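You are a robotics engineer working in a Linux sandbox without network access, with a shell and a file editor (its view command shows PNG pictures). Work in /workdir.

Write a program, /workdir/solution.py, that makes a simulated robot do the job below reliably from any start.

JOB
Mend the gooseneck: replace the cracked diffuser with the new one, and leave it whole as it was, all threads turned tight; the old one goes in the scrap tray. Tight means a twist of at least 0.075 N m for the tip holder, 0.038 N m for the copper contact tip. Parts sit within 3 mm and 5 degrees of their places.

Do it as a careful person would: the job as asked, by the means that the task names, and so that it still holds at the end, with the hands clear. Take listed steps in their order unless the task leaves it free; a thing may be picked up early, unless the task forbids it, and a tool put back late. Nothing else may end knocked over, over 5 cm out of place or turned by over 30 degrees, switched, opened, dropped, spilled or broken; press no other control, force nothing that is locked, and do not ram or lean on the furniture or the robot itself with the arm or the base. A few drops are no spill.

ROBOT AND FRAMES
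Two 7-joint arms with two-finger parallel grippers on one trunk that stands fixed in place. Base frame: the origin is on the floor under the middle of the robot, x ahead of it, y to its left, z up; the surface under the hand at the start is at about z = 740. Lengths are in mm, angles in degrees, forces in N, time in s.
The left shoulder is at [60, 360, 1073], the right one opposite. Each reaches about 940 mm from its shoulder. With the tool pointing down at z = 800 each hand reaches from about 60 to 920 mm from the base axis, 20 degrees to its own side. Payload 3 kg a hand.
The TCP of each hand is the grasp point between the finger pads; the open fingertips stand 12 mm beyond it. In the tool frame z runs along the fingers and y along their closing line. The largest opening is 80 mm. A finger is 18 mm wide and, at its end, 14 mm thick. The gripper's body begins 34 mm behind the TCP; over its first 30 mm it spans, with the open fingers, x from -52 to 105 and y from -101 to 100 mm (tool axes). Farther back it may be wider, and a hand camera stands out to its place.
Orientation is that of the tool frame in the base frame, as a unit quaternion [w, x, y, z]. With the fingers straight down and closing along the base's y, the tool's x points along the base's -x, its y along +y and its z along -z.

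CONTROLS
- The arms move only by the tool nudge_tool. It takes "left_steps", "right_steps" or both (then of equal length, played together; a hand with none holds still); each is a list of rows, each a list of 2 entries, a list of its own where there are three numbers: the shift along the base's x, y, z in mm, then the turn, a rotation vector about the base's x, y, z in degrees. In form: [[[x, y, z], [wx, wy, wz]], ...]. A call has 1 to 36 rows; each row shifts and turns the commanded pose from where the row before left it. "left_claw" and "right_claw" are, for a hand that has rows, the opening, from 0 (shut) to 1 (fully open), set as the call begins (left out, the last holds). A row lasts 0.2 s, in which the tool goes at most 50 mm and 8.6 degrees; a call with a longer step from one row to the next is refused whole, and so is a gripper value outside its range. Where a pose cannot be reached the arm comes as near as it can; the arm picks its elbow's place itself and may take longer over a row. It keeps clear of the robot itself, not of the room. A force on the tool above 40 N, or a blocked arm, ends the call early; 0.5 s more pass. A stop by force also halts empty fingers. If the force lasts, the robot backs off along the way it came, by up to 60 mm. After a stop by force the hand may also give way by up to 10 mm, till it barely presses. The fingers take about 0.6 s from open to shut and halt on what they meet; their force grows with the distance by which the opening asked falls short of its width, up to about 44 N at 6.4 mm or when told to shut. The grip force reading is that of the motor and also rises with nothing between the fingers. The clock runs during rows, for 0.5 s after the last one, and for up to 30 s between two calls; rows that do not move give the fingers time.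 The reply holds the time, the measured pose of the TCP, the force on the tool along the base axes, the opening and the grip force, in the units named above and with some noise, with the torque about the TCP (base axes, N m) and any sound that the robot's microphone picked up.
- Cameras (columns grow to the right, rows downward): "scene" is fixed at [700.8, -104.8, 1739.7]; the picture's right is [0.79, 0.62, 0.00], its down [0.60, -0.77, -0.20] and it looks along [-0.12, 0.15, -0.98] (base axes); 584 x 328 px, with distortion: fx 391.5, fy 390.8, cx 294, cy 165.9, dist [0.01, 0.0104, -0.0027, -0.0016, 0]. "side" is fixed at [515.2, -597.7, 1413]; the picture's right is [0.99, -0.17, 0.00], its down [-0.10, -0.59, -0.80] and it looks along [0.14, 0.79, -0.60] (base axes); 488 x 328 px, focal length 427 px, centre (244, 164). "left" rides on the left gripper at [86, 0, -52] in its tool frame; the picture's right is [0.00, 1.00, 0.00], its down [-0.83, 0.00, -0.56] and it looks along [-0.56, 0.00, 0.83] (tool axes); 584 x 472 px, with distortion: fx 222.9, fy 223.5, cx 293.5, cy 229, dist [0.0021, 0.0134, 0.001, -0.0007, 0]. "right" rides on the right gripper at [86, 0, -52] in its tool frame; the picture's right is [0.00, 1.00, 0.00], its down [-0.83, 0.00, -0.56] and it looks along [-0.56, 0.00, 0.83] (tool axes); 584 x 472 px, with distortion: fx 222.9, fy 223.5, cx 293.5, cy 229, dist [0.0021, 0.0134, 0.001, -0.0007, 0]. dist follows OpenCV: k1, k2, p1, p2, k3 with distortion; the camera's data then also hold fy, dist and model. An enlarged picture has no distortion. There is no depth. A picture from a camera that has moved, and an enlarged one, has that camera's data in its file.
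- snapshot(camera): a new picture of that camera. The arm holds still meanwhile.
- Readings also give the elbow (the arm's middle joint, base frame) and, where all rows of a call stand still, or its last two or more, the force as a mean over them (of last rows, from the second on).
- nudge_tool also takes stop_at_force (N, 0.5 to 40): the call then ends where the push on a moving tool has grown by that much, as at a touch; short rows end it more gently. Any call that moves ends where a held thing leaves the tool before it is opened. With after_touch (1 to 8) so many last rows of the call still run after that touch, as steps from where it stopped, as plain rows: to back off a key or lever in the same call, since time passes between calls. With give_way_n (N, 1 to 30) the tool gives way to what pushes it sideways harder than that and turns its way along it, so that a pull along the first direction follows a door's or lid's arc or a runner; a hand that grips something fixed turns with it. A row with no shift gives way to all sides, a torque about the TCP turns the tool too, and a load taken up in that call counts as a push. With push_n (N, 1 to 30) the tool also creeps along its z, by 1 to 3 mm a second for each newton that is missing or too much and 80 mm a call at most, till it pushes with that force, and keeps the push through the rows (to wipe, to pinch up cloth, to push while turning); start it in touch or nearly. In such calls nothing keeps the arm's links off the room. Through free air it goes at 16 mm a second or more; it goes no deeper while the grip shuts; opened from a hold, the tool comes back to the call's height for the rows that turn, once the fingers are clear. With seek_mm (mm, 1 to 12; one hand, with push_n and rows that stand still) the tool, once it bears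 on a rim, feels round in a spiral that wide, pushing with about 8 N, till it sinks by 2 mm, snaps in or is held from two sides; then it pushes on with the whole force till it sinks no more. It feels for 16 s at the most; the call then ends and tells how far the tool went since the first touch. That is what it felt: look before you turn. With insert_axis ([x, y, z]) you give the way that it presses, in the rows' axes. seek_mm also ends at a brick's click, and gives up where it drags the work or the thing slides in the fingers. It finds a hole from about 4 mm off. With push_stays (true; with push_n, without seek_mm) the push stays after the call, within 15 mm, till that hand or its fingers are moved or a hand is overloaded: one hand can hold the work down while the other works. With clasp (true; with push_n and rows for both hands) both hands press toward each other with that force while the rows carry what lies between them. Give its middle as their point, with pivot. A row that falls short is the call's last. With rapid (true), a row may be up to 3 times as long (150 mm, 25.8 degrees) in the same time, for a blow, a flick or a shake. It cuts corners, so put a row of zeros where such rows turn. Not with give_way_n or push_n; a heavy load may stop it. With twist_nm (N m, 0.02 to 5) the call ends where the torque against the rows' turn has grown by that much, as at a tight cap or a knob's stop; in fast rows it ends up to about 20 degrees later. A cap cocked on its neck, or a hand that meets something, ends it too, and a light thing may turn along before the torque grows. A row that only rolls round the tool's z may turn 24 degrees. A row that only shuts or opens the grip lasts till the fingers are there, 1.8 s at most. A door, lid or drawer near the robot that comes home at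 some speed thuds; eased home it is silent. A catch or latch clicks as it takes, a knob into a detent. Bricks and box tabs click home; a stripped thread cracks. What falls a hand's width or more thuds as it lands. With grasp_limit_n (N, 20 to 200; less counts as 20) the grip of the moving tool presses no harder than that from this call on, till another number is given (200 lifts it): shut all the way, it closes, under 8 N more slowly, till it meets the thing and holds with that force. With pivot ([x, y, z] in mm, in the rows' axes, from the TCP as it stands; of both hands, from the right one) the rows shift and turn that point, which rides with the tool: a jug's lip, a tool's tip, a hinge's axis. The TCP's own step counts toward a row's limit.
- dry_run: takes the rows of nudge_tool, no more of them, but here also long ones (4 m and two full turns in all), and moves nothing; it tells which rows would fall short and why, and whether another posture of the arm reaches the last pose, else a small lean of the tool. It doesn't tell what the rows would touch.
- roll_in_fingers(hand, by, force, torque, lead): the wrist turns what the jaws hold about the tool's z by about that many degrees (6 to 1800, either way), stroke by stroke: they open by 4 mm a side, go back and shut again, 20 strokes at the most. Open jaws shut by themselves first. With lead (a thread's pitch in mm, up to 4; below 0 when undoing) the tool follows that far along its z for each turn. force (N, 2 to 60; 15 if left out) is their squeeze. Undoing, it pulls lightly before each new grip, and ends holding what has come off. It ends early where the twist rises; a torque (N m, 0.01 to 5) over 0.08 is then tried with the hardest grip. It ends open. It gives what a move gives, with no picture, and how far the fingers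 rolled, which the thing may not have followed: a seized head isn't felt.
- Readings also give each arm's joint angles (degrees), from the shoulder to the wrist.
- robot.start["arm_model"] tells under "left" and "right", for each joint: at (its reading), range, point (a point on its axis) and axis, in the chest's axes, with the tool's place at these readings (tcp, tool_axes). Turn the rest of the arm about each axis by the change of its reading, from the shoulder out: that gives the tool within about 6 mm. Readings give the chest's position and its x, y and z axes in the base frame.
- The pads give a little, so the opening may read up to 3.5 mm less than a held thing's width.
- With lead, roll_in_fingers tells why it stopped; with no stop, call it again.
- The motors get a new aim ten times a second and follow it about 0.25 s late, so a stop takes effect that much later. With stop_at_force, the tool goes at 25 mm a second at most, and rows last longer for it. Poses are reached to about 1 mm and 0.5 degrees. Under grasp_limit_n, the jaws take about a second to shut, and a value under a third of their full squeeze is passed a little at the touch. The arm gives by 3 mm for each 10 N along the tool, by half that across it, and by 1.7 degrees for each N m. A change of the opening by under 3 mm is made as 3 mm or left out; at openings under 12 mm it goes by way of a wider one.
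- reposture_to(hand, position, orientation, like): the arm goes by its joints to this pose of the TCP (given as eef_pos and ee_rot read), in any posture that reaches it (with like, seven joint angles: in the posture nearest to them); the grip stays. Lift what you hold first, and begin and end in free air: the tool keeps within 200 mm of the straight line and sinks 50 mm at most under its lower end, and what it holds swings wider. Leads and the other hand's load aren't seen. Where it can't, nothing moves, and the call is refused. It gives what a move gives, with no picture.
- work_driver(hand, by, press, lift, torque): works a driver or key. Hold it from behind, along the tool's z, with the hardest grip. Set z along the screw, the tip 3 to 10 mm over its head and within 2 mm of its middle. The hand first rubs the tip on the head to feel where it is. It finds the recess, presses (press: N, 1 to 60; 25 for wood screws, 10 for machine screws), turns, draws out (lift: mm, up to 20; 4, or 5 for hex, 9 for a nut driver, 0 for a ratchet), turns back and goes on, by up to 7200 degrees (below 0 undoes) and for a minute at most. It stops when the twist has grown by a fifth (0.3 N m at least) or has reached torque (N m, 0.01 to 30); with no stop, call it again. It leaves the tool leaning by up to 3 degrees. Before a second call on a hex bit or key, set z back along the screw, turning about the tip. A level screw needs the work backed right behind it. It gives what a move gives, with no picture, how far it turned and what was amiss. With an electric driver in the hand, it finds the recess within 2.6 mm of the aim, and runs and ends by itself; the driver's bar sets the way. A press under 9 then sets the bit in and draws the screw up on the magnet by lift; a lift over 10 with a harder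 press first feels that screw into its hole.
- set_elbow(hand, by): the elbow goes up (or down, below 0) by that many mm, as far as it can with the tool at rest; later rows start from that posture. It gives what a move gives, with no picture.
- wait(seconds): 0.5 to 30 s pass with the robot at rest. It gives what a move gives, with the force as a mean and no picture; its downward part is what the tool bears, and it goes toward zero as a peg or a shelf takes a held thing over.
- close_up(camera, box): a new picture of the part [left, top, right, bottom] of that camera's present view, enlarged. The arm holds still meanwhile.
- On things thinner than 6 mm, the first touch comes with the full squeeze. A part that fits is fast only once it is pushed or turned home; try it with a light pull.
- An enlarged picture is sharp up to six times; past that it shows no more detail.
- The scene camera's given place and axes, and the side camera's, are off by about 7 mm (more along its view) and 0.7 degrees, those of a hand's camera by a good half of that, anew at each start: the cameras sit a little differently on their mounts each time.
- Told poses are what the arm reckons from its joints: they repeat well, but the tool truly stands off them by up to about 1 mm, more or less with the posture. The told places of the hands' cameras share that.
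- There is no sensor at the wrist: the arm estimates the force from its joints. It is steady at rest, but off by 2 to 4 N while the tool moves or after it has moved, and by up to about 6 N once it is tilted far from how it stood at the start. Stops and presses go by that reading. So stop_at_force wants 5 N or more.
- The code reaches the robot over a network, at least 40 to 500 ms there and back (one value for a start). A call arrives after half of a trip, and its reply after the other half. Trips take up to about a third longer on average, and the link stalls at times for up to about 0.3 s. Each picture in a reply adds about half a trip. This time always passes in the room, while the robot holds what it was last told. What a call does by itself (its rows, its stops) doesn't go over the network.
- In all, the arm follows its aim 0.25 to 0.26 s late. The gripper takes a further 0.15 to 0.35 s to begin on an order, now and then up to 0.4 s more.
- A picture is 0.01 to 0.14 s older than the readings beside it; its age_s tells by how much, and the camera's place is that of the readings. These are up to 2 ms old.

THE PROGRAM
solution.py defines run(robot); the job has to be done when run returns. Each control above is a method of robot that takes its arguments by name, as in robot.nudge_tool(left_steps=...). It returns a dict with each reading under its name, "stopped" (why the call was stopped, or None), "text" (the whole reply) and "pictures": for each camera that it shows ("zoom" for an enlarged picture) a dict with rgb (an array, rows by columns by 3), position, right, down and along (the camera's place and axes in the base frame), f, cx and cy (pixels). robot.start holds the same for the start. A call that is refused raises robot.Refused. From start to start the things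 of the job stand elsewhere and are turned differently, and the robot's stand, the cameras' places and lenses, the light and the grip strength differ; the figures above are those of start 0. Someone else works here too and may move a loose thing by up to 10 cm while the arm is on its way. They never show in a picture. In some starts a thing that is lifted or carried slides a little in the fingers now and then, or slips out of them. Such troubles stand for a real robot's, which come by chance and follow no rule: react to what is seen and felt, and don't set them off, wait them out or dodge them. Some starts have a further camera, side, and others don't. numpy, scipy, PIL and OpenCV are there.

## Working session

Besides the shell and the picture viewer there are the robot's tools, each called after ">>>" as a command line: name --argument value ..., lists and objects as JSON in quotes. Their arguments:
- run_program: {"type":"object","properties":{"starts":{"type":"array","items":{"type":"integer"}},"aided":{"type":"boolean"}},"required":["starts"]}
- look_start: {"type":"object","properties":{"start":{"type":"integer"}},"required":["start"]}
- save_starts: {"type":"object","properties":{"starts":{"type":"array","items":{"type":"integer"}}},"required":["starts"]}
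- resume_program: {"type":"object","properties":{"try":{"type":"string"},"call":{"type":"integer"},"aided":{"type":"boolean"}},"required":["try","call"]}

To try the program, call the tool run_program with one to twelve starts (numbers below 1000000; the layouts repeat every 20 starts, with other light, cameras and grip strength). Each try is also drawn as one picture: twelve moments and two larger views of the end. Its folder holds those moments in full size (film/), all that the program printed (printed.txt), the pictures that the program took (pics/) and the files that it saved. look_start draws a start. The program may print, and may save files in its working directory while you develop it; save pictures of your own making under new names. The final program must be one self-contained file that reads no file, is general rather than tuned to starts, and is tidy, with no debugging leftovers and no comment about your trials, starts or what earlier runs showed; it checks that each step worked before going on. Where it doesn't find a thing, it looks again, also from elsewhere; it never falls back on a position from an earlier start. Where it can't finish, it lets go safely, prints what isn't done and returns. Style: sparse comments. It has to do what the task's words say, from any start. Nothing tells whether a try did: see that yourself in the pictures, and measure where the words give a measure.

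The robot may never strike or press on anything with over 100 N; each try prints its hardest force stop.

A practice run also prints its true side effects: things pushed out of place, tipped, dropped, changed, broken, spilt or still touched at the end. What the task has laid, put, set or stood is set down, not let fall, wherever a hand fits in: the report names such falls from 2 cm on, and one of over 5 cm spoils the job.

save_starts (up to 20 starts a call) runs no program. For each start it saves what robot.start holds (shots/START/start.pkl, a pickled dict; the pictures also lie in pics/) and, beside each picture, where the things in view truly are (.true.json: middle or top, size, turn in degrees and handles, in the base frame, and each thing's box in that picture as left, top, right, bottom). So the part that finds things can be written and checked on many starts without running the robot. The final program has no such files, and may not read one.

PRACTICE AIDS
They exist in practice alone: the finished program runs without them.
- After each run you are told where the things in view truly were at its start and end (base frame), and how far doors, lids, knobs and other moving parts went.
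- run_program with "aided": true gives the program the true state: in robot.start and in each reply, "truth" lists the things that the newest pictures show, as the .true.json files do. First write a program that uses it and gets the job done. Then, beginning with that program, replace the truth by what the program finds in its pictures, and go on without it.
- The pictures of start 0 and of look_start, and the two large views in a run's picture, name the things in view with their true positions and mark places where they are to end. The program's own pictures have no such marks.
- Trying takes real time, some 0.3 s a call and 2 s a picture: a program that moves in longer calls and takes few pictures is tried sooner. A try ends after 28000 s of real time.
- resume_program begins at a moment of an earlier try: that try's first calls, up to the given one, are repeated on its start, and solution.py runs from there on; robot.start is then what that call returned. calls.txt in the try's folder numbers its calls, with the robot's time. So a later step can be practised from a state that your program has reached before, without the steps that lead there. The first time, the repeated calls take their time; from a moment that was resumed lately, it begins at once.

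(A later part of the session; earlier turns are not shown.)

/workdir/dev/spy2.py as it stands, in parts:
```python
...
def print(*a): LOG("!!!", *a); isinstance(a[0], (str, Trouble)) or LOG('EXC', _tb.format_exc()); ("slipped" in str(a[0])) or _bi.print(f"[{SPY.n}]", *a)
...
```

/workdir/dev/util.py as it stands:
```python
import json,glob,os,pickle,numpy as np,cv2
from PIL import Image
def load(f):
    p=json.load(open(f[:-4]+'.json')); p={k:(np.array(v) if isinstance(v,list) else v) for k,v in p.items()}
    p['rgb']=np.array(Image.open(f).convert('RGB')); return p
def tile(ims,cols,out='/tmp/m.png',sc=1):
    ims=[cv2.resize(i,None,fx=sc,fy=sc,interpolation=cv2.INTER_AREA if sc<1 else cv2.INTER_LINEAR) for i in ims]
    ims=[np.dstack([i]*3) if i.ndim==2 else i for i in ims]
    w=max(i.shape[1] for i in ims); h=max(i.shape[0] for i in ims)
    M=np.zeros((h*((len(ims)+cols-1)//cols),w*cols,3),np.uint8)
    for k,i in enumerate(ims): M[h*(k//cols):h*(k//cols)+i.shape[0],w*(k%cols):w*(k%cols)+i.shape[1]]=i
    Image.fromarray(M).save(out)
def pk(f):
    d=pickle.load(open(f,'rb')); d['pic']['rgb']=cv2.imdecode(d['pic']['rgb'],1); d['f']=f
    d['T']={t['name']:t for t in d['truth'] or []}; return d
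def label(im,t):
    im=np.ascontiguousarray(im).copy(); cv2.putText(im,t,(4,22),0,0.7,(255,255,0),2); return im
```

```bash
cd /workdir; cat > dev/tipang.py <<'E'
import sys; sys.path.insert(0,'dev')
from util import *
for run in sys.argv[1:]:
    o=[]
    for f in sorted(glob.glob(f'runs/{run}/d/*.pk'),key=lambda f:int(os.path.basename(f).split('_')[0])):
        d=pickle.load(open(f,'rb')); n=int(os.path.basename(f).split('_')[0]); T={t['name']:t for t in d['truth'] or []}
        a,b=T.get('tip holder'),T.get('copper contact tip')
        if a or b: o.append((n,a and a['turn'] if a and 'turn' in a else a and a.get('yaw'),b and b.get('turn',b.get('yaw'))))
    print(run,o); print(b or a)
E
python dev/tipang.py 031_start62 031_start70; grep roll runs/031_start70/log.txt | cut -c1-200; dev/ev.sh 033 | cut -c1-120 | grep -v mended
```

```text
031_start62 [(3, None, -90.0), (4, None, -90.0), (5, None, -90.0), (6, None, -90.0), (10, None, -90.0), (12, None, -90.0), (14, None, -90.0), (16, None, -90.0), (18, None, -90.0), (26, None, -90.0), (28, None, -90.0), (30, None, -90.0), (32, None, -90.0), (34, None, -90.0), (37, None, -90.0), (42, None, -90.0), (54, -90.0, -90.0), (55, -90.0, -90.0), (63, -90.0, -90.0), (67, -90.0, -90.0), (79, 101.0, 101.0), (80, 101.0, 101.0), (88, 100.0, 100.0), (93, 100.0, 100.0), (102, 100.0, 100.0), (103, 100.0, 100.0), (112, 100.0, 100.0), (114, 100.0, 100.0), (117, 100.0, 100.0), (121, 100.0, 100.0), (128, 100.0, 100.0), (130, 100.0, 100.0), (136, 100.0, 100.0), (144, 100.0, 100.0), (147, 100.0, 100.0), (151, 100.0, 100.0), (161, -90.0, -90.0), (163, -89.0, -89.0), (169, -89.0, -89.0), (176, -90.0, -90.0), (188, -90.0, -88.0), (191, -90.0, -88.0), (195, -90.0, -88.0), (205, -90.0, -88.0), (207, -90.0, -88.0), (209, -90.0, -88.0), (217, -90.0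, -88.0), (221, -90.0, -88.0), (223, -90.0, -88.0)]
{'name': 'copper contact tip', 'centre': [660.0, -60.0, 906.0], 'size': [10.0, 10.0, 29.0], 'yaw': -88.0, 'tilt': 0, 'foot_top_z': [891.0, 920.0]}
031_start70 [(3, None, -90.0), (4, None, -90.0), (5, None, -90.0), (6, None, -90.0), (10, None, -90.0), (12, None, -90.0), (14, None, -90.0), (16, None, -90.0), (18, None, -90.0), (26, None, -90.0), (28, None, -90.0), (30, None, -90.0), (32, None, -90.0), (34, None, -90.0), (36, None, -90.0), (41, None, -90.0), (50, -90.0, -90.0), (51, -90.0, -90.0), (59, -90.0, -90.0), (63, -90.0, -90.0), (72, 110.0, 110.0), (73, 110.0, 110.0), (81, 110.0, 110.0), (86, 110.0, 110.0), (96, 110.0, 110.0), (97, 110.0, 110.0), (106, 110.0, 110.0), (108, 110.0, 110.0), (111, 110.0, 110.0), (115, 110.0, 110.0), (122, 110.0, 110.0), (124, 110.0, 110.0), (126, 110.0, 110.0), (133, 110.0, 110.0), (136, 110.0, 110.0), (140, 110.0, 110.0), (147, -90.0, -90.0), (149, -90.0, -90.0), (155, -90.0, -90.0), (162, -91.0, -91.0), (171, -91.0, -88.0), (174, -91.0, -88.0), (178, -91.0, -88.0), (187, -91.0, -88.0), (189, -91.0, -88.0), (191, -91.0, -88.0), (196, -91.0, -88.0), (200, -91.0, -88.0), (202, -91.0, -88.0)]
{'name': 'copper contact tip', 'centre': [660.0, -160.0, 906.0], 'size': [10.0, 10.0, 29.0], 'yaw': -88.0, 'tilt': 0, 'foot_top_z': [891.0, 920.0]}
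  67 t178 roll r by=-1800.0 lead=-1.0 force=25.0 [658.9, -160.4, 898.9] y-119.7 p0.0 F[-0.1, 1.4, 0.9] w23.7 g0 fingers rolled: -971.0
  68 t222 roll r by=-1800.0 lead=-1.0 force=25.0 [659.2, -158.5, 904.7] y-119.4 p-0.3 F[-1.2, 1.5, 0.0] w13.8 g25 fingers rolled: -540.0 | stopped: it has come off its thread and is still held
  158 t422 roll r by=1800.0 lead=1.0 force=25.0 orque=0.16 [659.6, -159.7, 896.0] y-110.7 p-0.0 F[0.3, 0.4, 1.6] w22.7 g0 fingers rolled: 1010.0
  159 t456 roll r by=1800.0 lead=1.0 force=25.0 orque=0.16 [659.4, -159.6, 895.2] y54.4 p0.3 F[1.1, 0.7, 1.4] w23.0 g0 fingers rolled: 235.0 | stopped: the twist at the wrist rose to the torque asked 
  168 t480 roll r by=720.0 lead=1.0 force=45.0 orque=0.07 [660.6, -159.5, 911.9] y-9.1 p0.0 F[0.8, 0.5, 1.8] w16.0 g0 fingers rolled: 2.0 | stopped: the twist at the wrist rose to the torque asked for
== 033_start50
   73 slip tip holder [-102.23  -51.51  209.3 ] -> found 77 0.94 [-110  -56    9] tilt 0
   98 slip cracked diffuser [ 18.77 116.09 223.3 ] -> found 102 0.79 [ 49 169   9] tilt 90
   118 slip cracked diffuser [ 48.57 162.59 112.3 ] -> found 122 0.84 [ 60 169   9] tilt 90
   164 slip new diffuser [-22.43 -83.11  74.6 ] -> found 168 0.87 [-20 -84  12] tilt 0
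   185 slip new diffuser [-15.83 -66.11 191.4 ] -> found 208 0.77 [  0 -69   9] tilt 90
== 033_start53
   100 slip cracked diffuser [ 19.43 115.63 222.8 ] -> found 104 0.85 [ 33 190  12] tilt 0
   111 sweep leftcrackeddiffuser((0.6),([691.8,124.3,755.0]),-90,0,28,([-90.,0.,0.]))
   156 slip new diffuser [-137.47 -121.47  192.  ] -> found 160 0.92 [-108  -93   12] tilt 0
   208 slip tip holder [-175.17  -24.97   79.4 ] -> found 212 0.95 [-175  -25    9] tilt 0
== 033_start56
   50 slip nozzle [ -4.86 -14.32 286.9 ] -> found 52 0.89 [ -38 -121   13] tilt 90
   144 slip tip holder [  75.24 -172.22  209.4 ] -> found 148 0.95 [  73 -167    9] tilt 0
   213 slip nozzle real -> found 216 0.82 [ -65 -152   13] tilt 90
   231 slip nozzle real -> found 234 0.83 [ -82 -148   13] tilt 90
   274 slip nozzle real -> found 276 0.86 [  36 -146   13] tilt 90
== 033_start57
   48 slip nozzle [ -0.33  -0.21 201.  ] -> found 52 0.91 [  0   0 152] tilt 0
   92 slip tip holder [-93.63 -27.11 209.5 ] -> found 96 0.92 [-103  -28    9] tilt 0
   141 slip new diffuser [-20.03 -37.71 192.5 ] -> found 147 0.86 [ -15 -267    9] tilt 90
   168 slip new diffuser [ -64.83 -223.81  191.4 ] -> found 172 0.86 [ -65 -100    9] tilt 90
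== 033_start59
   58 slip nozzle [ -0.34   0.03 182.9 ] -> found 62 0.92 [  1   0 151] tilt 0
   75 slip nozzle [  8.46 -74.97 287.3 ] -> found 77 0.89 [  17 -134   42] tilt 0
   99 slip tip holder [-149.34  -75.87  208.9 ] -> found 103 0.94 [-152  -74    9] tilt 0
   122 slip cracked diffuser [  1.36  -0.67 170.1 ] -> found 127 0.90 [  1   0 127] tilt 0
   196 slip tip holder [-152.64  -74.67   78.4 ] -> found 200 0.94 [-149  -73    9] tilt 0
== 033_start84
   68 slip tip holder [ -0.45   0.93 184.2 ] -> found 73 0.87 [  0   1 152] tilt 0
   91 slip tip holder [-149.95  -49.37  208.7 ] -> found 95 0.93 [-150  -49    9] tilt 0
   114 slip cracked diffuser [ 28.55 155.23 234.7 ] -> found 116 0.92 [ 42 223  16] tilt 0
   122 sweep leftcrackeddiffuser((69.0),([736.3,80.3,769.3]),60,-52,0,([-11.8,28.6,0.]))
   131 sweep leftcrackeddiffuser((67.9),([736.0,80.2,769.4]),60,-52,0,([-11.8,28.6,0.]))
   156 slip new diffuser [140.95 -98.07 177.4 ] -> found 160 0.91 [143 -97  12] tilt 0
   178 slip new diffuser [142.65 -99.57 113.4 ] -> found 182 0.89 [144 -98  12] tilt 0
== 033_start85
   132 slip new diffuser [-52.71 -11.12 191.4 ] -> found 138 0.87 [-25  -5  20] tilt 0
   146 sweep leftnewdiffuser((46.4),([618.1,59.6,772.5]),-150,-52,0,([36.7,-88.6,0.]))
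   268 slip nozzle [ -76.91 -201.12  119.4 ] -> found 272 0.82 [ -44 -190   13] tilt 90
== 033_start86
   51 slip nozzle [ -5.44 -13.77 286.6 ] -> found 53 0.89 [-20 -56  42] tilt 0
   190 slip nozzle [-20.34 -56.37 120.3 ] -> found 194 0.88 [ 135 -194   13] tilt 90
   212 slip nozzle real -> found 354 0.66 [-478 -981 -727] tilt 90
   524 the nozzle is nowhere to be seen
   533 Not done: push the nozzle home; see that the cracked diffuser lies in the tray.
== 033_start87
== 033_start88
   156 slip tip holder [-125.79  -42.43  209.1 ] -> found 160 0.95 [-119  -41    9] tilt 0
   219 slip nozzle [ -76.99 -200.23   91.7 ] -> found 223 0.85 [ -25 -154   13] tilt 90
   238 slip nozzle [ -16.89 -149.33  202.6 ] -> found 240 0.87 [ -26 -151   13] tilt 90
== 033_start89
   61 slip nozzle real -> found 64 0.87 [  84 -241   13] tilt 90
   80 slip tip holder [-83.57 -41.29 208.9 ] -> found 84 0.91 [-87 -44   9] tilt 0
   128 slip new diffuser [-128.97 -209.49  113.2 ] -> found 132 0.90 [-127 -206   12] tilt 0
   150 slip new diffuser [-118.57 -194.79  191.8 ] -> found 154 0.92 [ -93 -149   12] tilt 0
== 033_start90
   49 slip nozzle [ -0.03  -0.4  192.9 ] -> found 53 0.91 [  0  -1 152] tilt 2
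   66 slip nozzle [-28.93 -70.5  286.5 ] -> found 68 0.86 [-123  -15   13] tilt 90
   106 slip cracked diffuser [ -0.13  -0.4  159.3 ] -> found 111 0.90 [  0   0 127] tilt 0
   182 slip tip holder [-100.23 -175.5   165.7 ] -> found 186 0.93 [ -97 -178    9] tilt 0
   201 slip tip holder [ -97.03 -177.9    79.  ] -> found 205 0.94 [ -97 -178    9] tilt 0
```

```bash
cd /workdir && wc -l src/*.py && cat src/f_job.py
```

```text
   73 src/a_geom.py
  243 src/b_sight.py
   81 src/c_plan.py
   86 src/d_bench.py
  176 src/e_hand.py
  779 src/f_job.py
 1438 total


TIP_HEIGHT = 180.5
CRUISE_HEIGHT = 265.0
HOLDER_TORQUE = 0.16
TIP_TORQUE = 0.07
YAWS = range(-240, 241, 10)
LOOSE = slides(LEVEL, 4) + slides([UP], 1.5) + swings(LEVEL, 2) + swings([UP], 6)

Way = namedtuple("Way", "cost tcp yaw pitch opening push", defaults=[np.zeros(3)])


class Part:
    """A part and where it is.

    Heights over its foot: grip, where it is taken standing, and side_grips, where lying, the best first.
    Heights of its foot over the bench: seat, and entry, where it first has to fit the post.
    The hand may lean by up to lean while it fits the part; slope is how the part lies on the bench.
    tints are the least and the most of its tones, over those of the bench.
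    """

    def __init__(self, name, tints, shape, width, grip, side_grips, seat, entry, lean, slope=0.0):
        self.name, self.shape, self.width, self.grip, self.side_grips = name, shape, width, grip, side_grips
        self.seat, self.entry, self.lean, self.slope = seat, entry, lean, slope
        self.tints, self.pale = np.array(tints), tints[0][1] < 0
        self.foot, self.axis, self.last_seen, self.held, self.flats = None, UP, None, None, None
        self.misses, self.decoys = 0, []

    @property
    def middle(self):
        return self.foot + self.axis * self.shape.length / 2

    @property
    def base(self):
        return self.foot[2] + self.lowest(self.axis[2])

    @property
    def standing(self):
        return abs(self.axis[2]) > 0.97

    @property
    def held_straight(self):
        foot, axis = self.held
        return abs(righting_pitch(axis)) < self.lean and abs(axis[1]) < 0.08 and abs(foot @ axis + self.grip) < 0.4 * self.grip

    def place(self, foot, axis):
        self.foot, self.axis = foot, axis
        self.last_seen = self.middle

    def flip(self):
        self.place(self.foot + self.axis * self.shape.length, -self.axis)

    def lose(self, near):
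        self.foot, self.axis, self.flats, self.last_seen = None, UP, None, near

    def lowest(self, rise):
        """The height of the part's lowest point over its foot, given the sine of its axis's rise."""
        radii, heights = self.shape.outline.T
        level = np.sqrt(np.maximum(1 - rise ** 2, 0))
        return np.min(np.multiply.outer(rise, heights) - np.multiply.outer(level, radii), -1)

    def coloured(self, hand, view, foot, axis):
        """Whether the picture has the part's colour at this place, taken against the bench's."""
        tones = sample(view.tones, view.project(self.shape.skin(foot, axis, view.eye)))
        tint = np.median(tones, (0, 1)) - hand.table_tones
        return np.all((self.tints[0] < tint) & (tint < self.tints[1]))

    def seek(self, hand, view, guesses, reach, freedoms, tries=3):
        return locate(view, self.shape, guesses, reach, freedoms, tries=tries, possible=partial(self.coloured, hand, view))

    def accept(self, foot, axis, share, least=0.6):
        """Takes a fit for the part's place if it is good enough; a diffuser stays the way round that it was."""
        if share >= least:
            reverse = self.shape is DIFFUSER and axis @ self.axis < 0
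            self.place(foot, axis)
            if reverse:
                self.flip()
        return share >= least

    def obstacle(self):
        radius, length = self.shape.radius, self.shape.length
        lean = np.linalg.norm(self.axis[:2])
        top = self.middle[2] + abs(self.axis[2]) * length / 2 + lean * radius
        return Prism(self.middle, (max(0, lean * length / 2 - radius), 0), top, bearing(self.axis), radius)

    def resting(self, foot, axis, stand):
        """For the part at this foot and axis in the tool: the cost, pitch and TCP height of its best put-down."""
        pitches = np.arange(-70.0, 71)
        ups = np.column_stack([-np.sin(np.radians(pitches)), 0 * pitches, -np.cos(np.radians(pitches))])
        rises = np.clip(ups @ axis, -1, 1)
        heights = -(ups @ foot + self.lowest(rises))
        tilts = np.degrees(np.arccos(rises if stand else np.abs(rises)))
        costs = np.where(tilts < 12, 2 * tilts, 60 * stand + 2 * np.abs(tilts - 90 - self.slope)) + 0.1 * np.abs(pitches)
        costs += 100 * np.maximum(0, 1.5 - heights - (hand_points(40) @ ups.T).min(0))
        best = np.argmin(costs)
        return costs[best], pitches[best], heights[best]


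class Job:
    def __init__(self, robot):
        self.robot = robot
        self.setbacks = Trouble, robot.Refused, ValueError, ArithmeticError, cv2.error
        self.main, self.helper = self.hands = Hand(robot, "right"), Hand(robot, "left")
        self.nozzle = Part("nozzle", [(-1.4, 0.03, -0.2), (0.7, 1.0, 1.05)], NOZZLE, 25.7,
                           grip=58, side_grips=(52, 64, 35, 18), seat=97, entry=142, lean=10)
        self.holder = Part("tip holder", [(-1.4, 0.22, 0.25), (0.7, 1.15, 1.4)], HOLDER, 15,
                           grip=15.5, side_grips=(19, 12), seat=139.5, entry=146, lean=3, slope=7.5)
        diffuser = dict(shape=DIFFUSER, width=18.8, grip=16, side_grips=(18, 21, 13, 9), seat=115.5, entry=139, lean=20)
        self.old = Part("cracked diffuser", [(-1.4, 0.16, -0.05), (0.5, 0.95, 0.5)], **diffuser)
        self.new = Part("new diffuser", [(-0.7, -0.2, -0.25), (1.6, 0.14, 0.3)], **diffuser)
        self.parts = self.nozzle, self.holder, self.old, self.new
        self.floor = TABLE_Z
        self.post = self.tray = self.leaflet = None
        self.stand, self.stand_yaw = [], 0.0
        self.way, self.failed_ways, self.bad_spots = None, [], []

    # Moving about

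    def cruise(self, hand):
        """The height to travel at. A part is carried no higher than needed, even if it hangs by its very end."""
        if not hand.holding:
            return self.floor + CRUISE_HEIGHT
        return max(thing.top for thing in self.obstacles() if thing is not self.leaflet) + hand.holding.shape.length + 22

    def other(self, hand):
        return self.hands[hand is self.hands[0]]

    def rise(self, hand):
        if hand.pos[2] < self.cruise(hand) - 5:
            hand.move(hand.within_reach(at_height(hand.pos, self.cruise(hand)), hand.yaw, hand.pitch))
        hand.raise_elbow()

    def withdraw(self, hand):
        home = np.array([420.0, -480.0 * hand.sign, self.floor + 390])
        if np.linalg.norm(hand.pos - home) > 20:
            self.rise(hand)
            hand.glide(hand.route(home, 0, 0))

    def travel(self, hand, point, yaw, pitch=0.0, opening=None, height=None):
        self.withdraw(self.other(hand))
        self.rise(hand)
        point = at_height(point, self.floor + height if height else self.cruise(hand))
        hand.glide(hand.route(point, yaw, pitch), opening=opening)

    def on_post(self, part):
        return part.foot is not None and apart(part.foot, self.post) < 8 and part.foot[2] > self.floor + 80

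    def obstacles(self, but=None):
        parts = [part.obstacle() for part in self.parts if part.foot is not None and part is not but]
        return self.stand + parts + [thing for thing in (self.leaflet, self.tray) if thing]

    def ground(self, spot):
        if self.stand and self.stand[0].distance(at_height(spot, self.floor)) < 0:
            return self.floor + PLATE
        return self.floor + Tray.BOTTOM * (self.tray is not None and self.tray.room(spot) > 0)

    def room(self, hand, obstacles, way):
        """How far the hand and forearm stay from the obstacles."""
        axes, room = attitude(way.yaw, way.pitch), np.inf
        path = np.linspace(0, 1, 1 + int(np.linalg.norm(way.push) / 20))[:, None, None] * way.push
        body = way.tcp + hand_points(way.opening) @ axes.T + path, 0
        for (points, radius), obstacle in product((body, (hand.forearm(way.tcp, axes) + path, FOREARM_RADIUS)), obstacles):
            room = min(room, obstacle.distance(points).min() - radius)
            if room < 0 or points[..., 2].min() - radius < self.floor + 0.5:
                return 0.0
        return room

    def choose(self, hand, part, ways):
        """The best of the ways that is clear and that the arm can follow."""
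        obstacles, ranked = self.obstacles(part), []
        if self.on_post(part):
            obstacles = [thing for thing in obstacles if apart(thing.centre, self.post) > 20]
        for way in sorted(ways, key=lambda way: way.cost):
            cost, tcp, yaw, pitch, _, push = way
            if len(ranked) > 40 and cost > ranked[0].cost:
                break
            room = self.room(hand, obstacles, way)
            if room > 2.5 and all(hand.reaches(tcp + by, yaw, pitch) for by in (push, 55 * UP)):
                cost += 40 / room + max(0, 25 - room) + 0.02 * abs(yaw - hand.yaw)
                cost += 60 * sum(np.abs(np.r_[tcp, yaw, pitch] - failed).max() < 12 for failed in self.failed_ways)
                insort(ranked, way._replace(cost=cost), key=lambda way: way.cost)
        for way in ranked[:40]:
            self.withdraw(self.other(hand))
            _, tcp, yaw, pitch, _, push = way
            above = hand.route(at_height(tcp, self.cruise(hand)), yaw, pitch)
            beyond = tcp + push - 8 * UP, yaw, pitch + 4 * np.sign(pitch)
            if hand.can_follow(above + [(tcp, yaw, pitch), beyond]):
                self.way = np.r_[tcp, yaw, pitch]
                return way
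        return None

    # Looking

    def survey(self):
        for x in (600, 500, 680):
            for hand in self.hands:
                hand.move([x, -215 * hand.sign, self.floor + 390], 0, 0, opening=80)
            views = [hand.look() for hand in self.hands]
            plans = [Plan(view, self.floor) for view in views]
            self.leaflet = self.leaflet or find_leaflet(plans)
            for hand, view, plan in zip(self.hands, views, plans):
                hand.table_tones = plan.table
                self.tray = find_tray(view, self.floor) or self.tray
                if self.post is None:
                    self.find_post(hand, view, plans)
                if self.new.foot is None:
                    self.scan(hand, view, self.new, 0.76)
            if self.leaflet and self.tray and self.post is not None and self.new.foot is not None:
                break
        if self.post is None or not self.tray:
            raise Lost("the gooseneck or the scrap tray is not to be seen")
        if not self.main.reaches(at_height(self.post, self.cruise(self.main))):
            self.main, self.helper = self.helper, self.main

    def find_post(self, hand, view, plans):
        seat = self.floor + self.nozzle.seat
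        for spot in Plan(view, seat + NOZZLE.length / 2).spots(self.nozzle, self.leaflet, 4):
            close, foot = hand.zoom(spot, 75), at_height(spot, seat)
            for reach in (35, 10):
                foot, _, share = locate(close, NOZZLE, [(at_height(foot, seat), UP)], reach, slides(np.eye(3), 5))
            if share > 0.55:
                self.stand_yaw = find_stand_yaw(plans, foot)
                self.place_post(foot)
                return

    def place_post(self, point):
        self.post = at_height(point, 0)
        self.stand = stand_prisms(self.post, self.floor, self.stand_yaw)

    def sight_tip(self, hand, tip):
        """The contact tip's end in the nozzle's mouth, as the camera places it, with the view."""
        view = hand.zoom(tip, 26)
        ray = unit(tip - view.eye)
        guesses = [(tip + depth * ray, UP) for depth in (-10, -5, 0, 5, 10)]
        mouth, _, share = locate(view, NOZZLE_MOUTH, guesses, 15, slides(np.eye(3), 4), level=False)
        face, _, face_share = refine(view, TIP_FACE, mouth, UP, slides(across(ray), 0.5), reaches=(5, 3))
        if min(share, face_share) < 0.6:
            raise Trouble("the contact tip is not to be seen in the nozzle")
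        return view, face

    def calibrate(self, hand):
        """Sights the tip from all round, which gives both its place and the camera's seat on the hand."""
        tip, sights = at_height(self.post, self.floor + TIP_HEIGHT), []
        self.travel(hand, tip, 0, opening=80)
        for height, yaw in ((85, 0), (22, 0), (22, 90), (22, 180), (85, 180)):
            yaw *= hand.sign
            hand.move(hand.within_reach(tip + height * UP, yaw), yaw, 0)
            view, seen = self.sight_tip(hand, tip)
            sights.append((view, (seen - view.eye) @ view.axes))
            if yaw == 0:
                tip = seen
        if hand is self.main:
            self.gauge_height(hand, tip)

        def misses(unknown):
            point, mount, rows = at_height(unknown, self.floor + TIP_HEIGHT), unknown[2:], []
            for view, seen in sights:
                miss, ray = (point - view.remount(mount).eye) @ view.axes - seen, unit(seen)
                rows.append(miss - 0.6 * ray * (miss @ ray))
            return np.r_[np.concatenate(rows) / 0.1, mount[:3] / 4, mount[3:] / 0.5]

        fit = least_squares(misses, np.r_[tip[:2], np.zeros(6)])
        if np.abs(fit.fun).max() > 8:
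            raise Trouble("the views of the tip disagree")
        hand.post, hand.mount = at_height(fit.x, 0), fit.x[2:]
        if hand is self.main:
            self.place_post(hand.post)
            for part in (self.nozzle, self.holder, self.old):
                part.place(at_height(self.post, self.floor + part.seat), UP)

    def gauge_height(self, hand, tip):
        """Touches the nozzle's mouth with the shut fingertips."""
        hand.move(tip + 28 * UP, 0, 0, opening=0)
        if not hand.shift(-28 * UP, 2, touch=6):
            raise Trouble("the nozzle is not where it was seen")
        self.floor = hand.pos[2] - 12.5 - TIP_HEIGHT
        hand.shift(20 * UP)

    def measure_tray(self, hand):
        for height in (CRUISE_HEIGHT, 360, CRUISE_HEIGHT):
            self.travel(hand, self.tray.centre + [30, 0, 0], 0, height=height)
            expected, self.tray = self.tray, find_tray(hand.look(), self.floor) or self.tray
            if self.tray is not expected and apart(self.tray.centre, expected.centre) < 25:
                return

    def in_sight(self, view, point, part):
        line = point + np.linspace(0, 1, 120)[:, None] * (view.eye - point)
        things = [thing for thing in self.obstacles(part) if thing is not self.tray]
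        hidden = any(np.any((thing.distance(line) < -2) & (line[:, 2] > thing.bottom)) for thing in things)
        return view.shows(view.project(point)) and not hidden

    def examine(self, hand, part, spot, least=0.68):
        """Looks closely for the part about a spot: standing, lying or, beside other things, leaning."""
        shape = part.shape
        view = hand.zoom(spot, 32 + shape.length / 2)
        crowded = clearance(self.obstacles(part), at_height(spot, self.floor + 5)) < shape.length / 2 + 10
        rises = np.radians([-part.slope, -25, -12, 12, 25, 45] if crowded else [-part.slope])
< truncated lines 306-466 >
... hand.grip(0)
        hand.shift(way.push + 2 * UP, 5, touch=8)
        part.place(part.foot + at_height(hand.pos - way.tcp, 0), part.axis)
        part.misses = 0
        if way.opening:
            hand.grip(way.opening)
        else:
            hand.shift(-5 * unit(way.push))
        self.rise(hand)

    def approach(self, hand, part, way):
        """Hovers over the part for a close look. Returns where to grip, or None if that needs planning anew."""
        before, axis = part.middle, part.axis
        self.travel(hand, way.tcp, way.yaw, way.pitch, way.opening)
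        hover = at_height(way.tcp, max(way.tcp[2] + 30, part.obstacle().top + 28))
        tight = not self.on_post(part) and self.room(hand, self.obstacles(part), way) < 12
        if hand.move(hover, way.yaw, way.pitch, touch=8 if tight else None):
            raise Trouble(f"the hand does not get down to the {part.name}")
        if self.on_post(part):
            if self.examine_post(hand, part):
                return at_height(hand.post, part.foot[2] + part.grip)
        else:
            view = hand.zoom(before, part.shape.length / 2 + 18)
            if part.accept(*part.seek(hand, view, [(part.foot, axis)], 8, LOOSE)):
                if part is self.new and ends_mixed_up(view, part.foot, part.axis):
                    part.flip()
                if part.axis @ axis < 0.97 or apart(part.middle, before) > 6:
                    return None
                return way.tcp + np.clip(part.middle - before, [-6, -6, -0.5], [6, 6, 3])
            part.decoys.append(before)
        part.lose(before)
        self.failed_ways.append(self.way)
        return None

    def take(self, hand, part, tcp):
        mounted, opening = self.on_post(part), hand.width
        blocked = hand.move(tcp + 8 * UP, step=5, touch=8)
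        if not blocked:
            hand.centre(np.zeros(3), tcp, 0.5)
            hand.shift(UP * (tcp[2] - hand.pos[2]), 4, touch=8)
            part.held = hand.local(part.foot) * [1, 0 if part.standing else 1, 1], part.axis @ hand.axes
            if mounted and part is self.holder:
                self.unscrew(hand)
            else:
                hand.grip(0)
        if blocked or not part.width - 7 < hand.width < max(part.shape.length, part.width) + 3:
            hand.grip(opening)
            raise Trouble(f"the fingers missed the {part.name}")
        hand.holding, part.foot, part.misses, part.decoys, self.failed_ways = part, None, 0, [], []
        hand.shift(20 * UP, 4)
        clear = self.floor + (TIP_HEIGHT if part is self.nozzle else self.holder.entry) + part.grip + 8
        if mounted and hand.pos[2] < clear:
            hand.shift(UP * (clear - hand.pos[2]))
        self.rise(hand)

    def unscrew(self, hand):
        for force in (25, 25, 25, 45, 45):
            if "come off" in hand.roll(by=-1800, lead=-1, force=force)[1]:
                return
        raise Trouble("the tip holder does not come off")

    def fetch(self, part, hand, straight=False):
        """Ends with the part in this hand; a lying or far one is first stood where that hand can take it from above."""
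        for _ in range(12):
            self.find(part, hand)
            means = (self.grasps, self.sweeps) if part.misses < 3 else (self.sweeps, self.grasps)
            for ways, taker in product(means, (hand, self.other(hand))):
                way = self.choose(taker, part, ways(taker, part))
                if way:
                    break
            else:
                part.decoys.append(part.middle)
                raise Stuck(f"no hand can get at the {part.name}")
            part.misses += 1
            if way.push.any():
                self.sweep(taker, part, way)
                continue
            tcp = self.approach(taker, part, way)
            if tcp is not None:
                self.take(taker, part, tcp)
                if taker is hand and (part.held_straight or not straight):
                    return
                self.put_aside(taker, part, hand)
        raise Trouble(f"the {part.name} is not to be had straight in the fingers")

    def put_down(self, hand, part, spot):
        """Sets the held part down by touch; returns False if the hand has no room there."""
        self.inspect(hand, part)
        foot, axis = part.held
        _, pitch, height = part.resting(foot, axis, part is not self.old)
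        ways, outward, away = [], heading(hand.azimuth(spot)), heading(bearing(spot - self.post))
        for yaw in YAWS:
            axes = attitude(yaw, pitch)
            tcp = at_height(spot - axes @ (foot + axis * part.shape.length / 2), spot[2] + height)
            # A hand leans best sideways with its wrist away from the post, now or when it takes a lying part again.
            lean = axes @ axis - axes[:, 2]
            cost = 40 * abs(outward @ lean + 0.2) - 15 * away @ lean + 0.05 * abs(yaw - hand.azimuth(spot)) * (abs(pitch) < 20)
            ways.append(Way(cost, tcp, yaw, pitch, min(80, hand.width + 18)))
        way = self.choose(hand, part, ways)
        if not way:
            return False
        _, tcp, yaw, pitch, opening, _ = way
        self.travel(hand, tcp, yaw, pitch)
        hand.move(at_height(tcp, max(tcp[2] + 18, spot[2] + part.shape.length + 30)), yaw, pitch)
        if not hand.shift(tcp - 8 * UP - hand.pos, 3, touch=6) or hand.pos[2] > tcp[2] + 12:
            self.rise(hand)
            return False
        part.flats = yaw if part is self.holder and hand.width < 14.6 and abs(pitch) < 5 else None
        part.place(hand.world(foot), hand.axes @ axis)
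        hand.grip(opening)
        hand.shift(25 * UP, 6)
        self.rise(hand)
        return True

    def free_spots(self, part, hands):
        """Places on the bench well away from everything and from the bench's edge, near the gooseneck."""
        spots = at_height(self.post, self.floor) + block((-200, 100), (-400, 200), (0, 0), 25)
        costs = 0.2 * apart(spots, self.post + [-60, -60, 0]) + 0.3 * np.maximum(0, self.post[0] - 100 - spots[:, 0])
        for obstacle in self.obstacles(part):
            tall = obstacle.top > self.floor + 60
            costs += np.maximum(0, 110 + 40 * tall + 50 * (part is self.nozzle) - obstacle.distance(spots))
        for spot in spots[np.argsort(costs)]:
            reached = all(330 < apart(spot, hand.shoulder) < 730 for hand in hands)
            if reached and all(apart(spot, bad) > 60 for bad in self.bad_spots):
                yield spot

    def put_aside(self, hand, part, taker=None):
        clear = None
        for _, spot in zip(range(6), self.free_spots(part, (hand, taker or hand))):
            self.travel(hand, spot, 10 * round(hand.azimuth(spot) / 10))
            if Plan(hand.look(), self.floor).plain(spot, 50):
                clear = spot
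                if self.put_down(hand, part, spot):
                    if not self.examine(hand, part, part.middle):
                        self.find(part, hand)
                    self.bad_spots += [spot] * (not part.standing)
                    return
            self.bad_spots.append(spot)
        self.bad_spots = []
        self.let_go(hand, part, next(self.free_spots(part, [hand])) if clear is None else clear)
        self.find(part, hand)

    def let_go(self, hand, part, spot):
        """Lowers the part until it bears, however it sits in the fingers."""
        self.travel(hand, spot, hand.azimuth(spot))
        hand.shift(UP * (self.floor + 8 - hand.pos[2]), 5, touch=6)
        hand.grip(min(80, hand.width + 18))
        part.lose(spot)
        self.rise(hand)

    # The steps

    def take_off(self, part):
        self.find(part, self.main)
        if self.on_post(part):
            self.fetch(part, self.main)
            self.put_aside(self.main, part)

    def tray_hand(self):
        return min(self.hands, key=lambda hand: apart(self.tray.centre, hand.shoulder))

    def in_tray(self, part):
        hand = self.tray_hand()
        self.measure_tray(hand)
        self.find(part, hand)
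        return self.tray.room(part.middle) > 0

    def scrap(self, part):
        hand = self.tray_hand()
        try:
            self.fetch(part, hand)
        except Stuck:
            if self.in_tray(part):
                return
            raise
        self.measure_tray(hand)
        if not self.put_down(hand, part, at_height(self.tray.centre, self.floor + Tray.BOTTOM)):
            raise Trouble("the hand does not get into the tray")
        if not self.in_tray(part):
            raise Trouble(f"the {part.name} is not in the tray")

    def check_scrap(self, part):
        if not self.in_tray(part):
            self.scrap(part)

    def offer(self, hand, part, yaw):
        """Lowers the held part onto the post until it bears, and returns how high its foot then stands."""
        self.travel(hand, hand.post, yaw)
        over = TIP_HEIGHT + 9 if part is self.nozzle else self.holder.entry + 10
        probes = [np.zeros(3)] * 4 + [radius * heading(a + 45 * radius) for radius in (0.8, 1.5) for a in (0, 180, 90, 270)]
        for stage, probe in enumerate(probes):
            if not self.inspect(hand, part):
                raise Trouble(f"the {part.name} is not to be made out in the fingers")
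            if not part.held_straight:
                raise Trouble(f"the {part.name} has shifted in the fingers")
            foot, axis = part.held
            pitch = righting_pitch(axis)
            if stage == 0 or abs(pitch - hand.pitch) > 1.5:
                height = self.floor + over if stage == 0 else hand.world(foot)[2]
                hand.move(at_height(hand.post, height) - attitude(yaw, pitch) @ foot, yaw, pitch, step=10, touch=8)
            if stage == 0:
                continue
            hand.centre(foot, hand.post + probe)
            goal = part.entry + 2.5 if stage == 1 else part.seat - 3
            touched = hand.shift(UP * (self.floor + goal - hand.world(foot)[2]), 3, touch=7)
            height = hand.world(foot)[2] - self.floor
            if stage > 1 and height < part.entry - (0 if part is self.holder else 8):
                return height
            if touched:
                hand.shift(3 * UP)
        raise Trouble(f"the {part.name} does not go onto the post")

    def seated(self, part):
        return self.on_post(part) and part.foot[2] < self.floor + part.seat + 1.3

    def let_go_and_check(self, hand, part):
        part.lose(self.post)
        hand.grip(part.width + 24)
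        hand.shift(UP * (self.floor + part.seat + part.shape.length + 30 - hand.pos[2]))
        if not (self.examine_post(hand, part) and self.seated(part)):
            raise Trouble(f"the {part.name} is not in its seat")

    def fit_diffuser(self, part):
        if part.foot is None:
            self.find(part, self.main)
        if not self.seated(part):
            self.fetch(part, self.main, straight=True)
            self.offer(self.main, part, 180 * self.main.sign * (righting_pitch(part.held[1]) < -5))
            self.let_go_and_check(self.main, part)

    def tighten(self, hand, force, torque, turns):
        rolled = 0.0
        while rolled < 360 * turns:
            angle, why = hand.roll(by=min(1800, 360 * turns), lead=1, force=force, torque=torque)
            rolled += max(angle, 30)
            if "torque asked for" in why:
                return
        raise Trouble("the thread does not come tight")

    def fit_holder(self, part):
        hand = self.main
        self.fetch(part, hand, straight=True)
        self.offer(hand, part, 180 * hand.sign)
        hand.move(hand.pos - 1.5 * UP, 0, 0)
        hand.holding = None
        part.lose(self.post)
        self.tighten(hand, 25, HOLDER_TORQUE, 6)
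        self.let_go_and_check(hand, part)

    def tighten_tip(self, part):
        hand = self.main
        self.travel(hand, hand.post, 0, opening=26)
        hand.move(at_height(hand.post, self.floor + TIP_HEIGHT + 16), 0, 0)
        hand.centre(np.zeros(3), hand.post)
        hand.shift(UP * (self.floor + TIP_HEIGHT - 9.5 - hand.pos[2]), 5, touch=8)
        self.tighten(hand, 45, TIP_TORQUE, 2)
        self.let_go_and_check(hand, part)

    def fit_nozzle(self, part):
        hand = self.main
        self.fetch(part, hand, straight=True)
        height = self.offer(hand, part, 0)
        hand.shift(UP * (part.seat - 12 - height), 2, touch=24)
        self.let_go_and_check(hand, part)

    def regroup(self):
        """Ends with both hands empty and up."""
        for hand, _ in product(self.hands, range(4)):
            if self.way is not None:
                self.failed_ways.append(self.way)
                self.way = None
            try:
                if not hand.holding and hand.pos[2] < self.cruise(hand) - 5 and hand.width > 4:
                    hand.grip(min(80, hand.width + 8))
                self.rise(hand)
                if hand.holding:
                    self.put_aside(hand, hand.holding)
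                    self.way = None
            except self.setbacks as trouble:
                print(trouble)

    def attempt(self, step, subject):
        for _ in range(10):
            try:
                step(subject)
                return True
            except self.setbacks as trouble:
                print(trouble)
                self.regroup()
                if isinstance(trouble, Lost):
                    break
        return False

    def steps(self):
        return [("look over the bench", lambda _: self.survey(), None),
                ("measure the gooseneck", lambda _: self.calibrate(self.main), None),
                ("measure it with the other hand", lambda _: self.calibrate(self.helper), None),
                ("measure the scrap tray", lambda _: self.measure_tray(self.tray_hand()), None),
                ("take off the nozzle", self.take_off, self.nozzle),
                ("unscrew the tip holder", self.take_off, self.holder),
                ("put the cracked diffuser in the scrap tray", self.scrap, self.old),
                ("fit the new diffuser", self.fit_diffuser, self.new),
                ("screw the tip holder tight", self.fit_holder, self.holder),
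                ("tighten the contact tip", self.tighten_tip, self.holder),
                ("push the nozzle home", self.fit_nozzle, self.nozzle),
                ("see that the cracked diffuser lies in the tray", self.check_scrap, self.old)]

    def mend(self, steps):
        undone = []
        for index, (words, step, subject) in enumerate(steps):
            # The scrap tray can wait: it is seen to once more at the end.
            if not self.attempt(step, subject) and (step != self.scrap or self.on_post(self.old)):
                undone = [words for words, _, _ in steps[index:]]
                break
        for hand in self.hands:
            self.attempt(self.withdraw, hand)
        print("Not done: " + "; ".join(undone) + "." if undone else "The gooseneck is mended.")


def run(robot):
    job = Job(robot)
    job.mend(job.steps())
```

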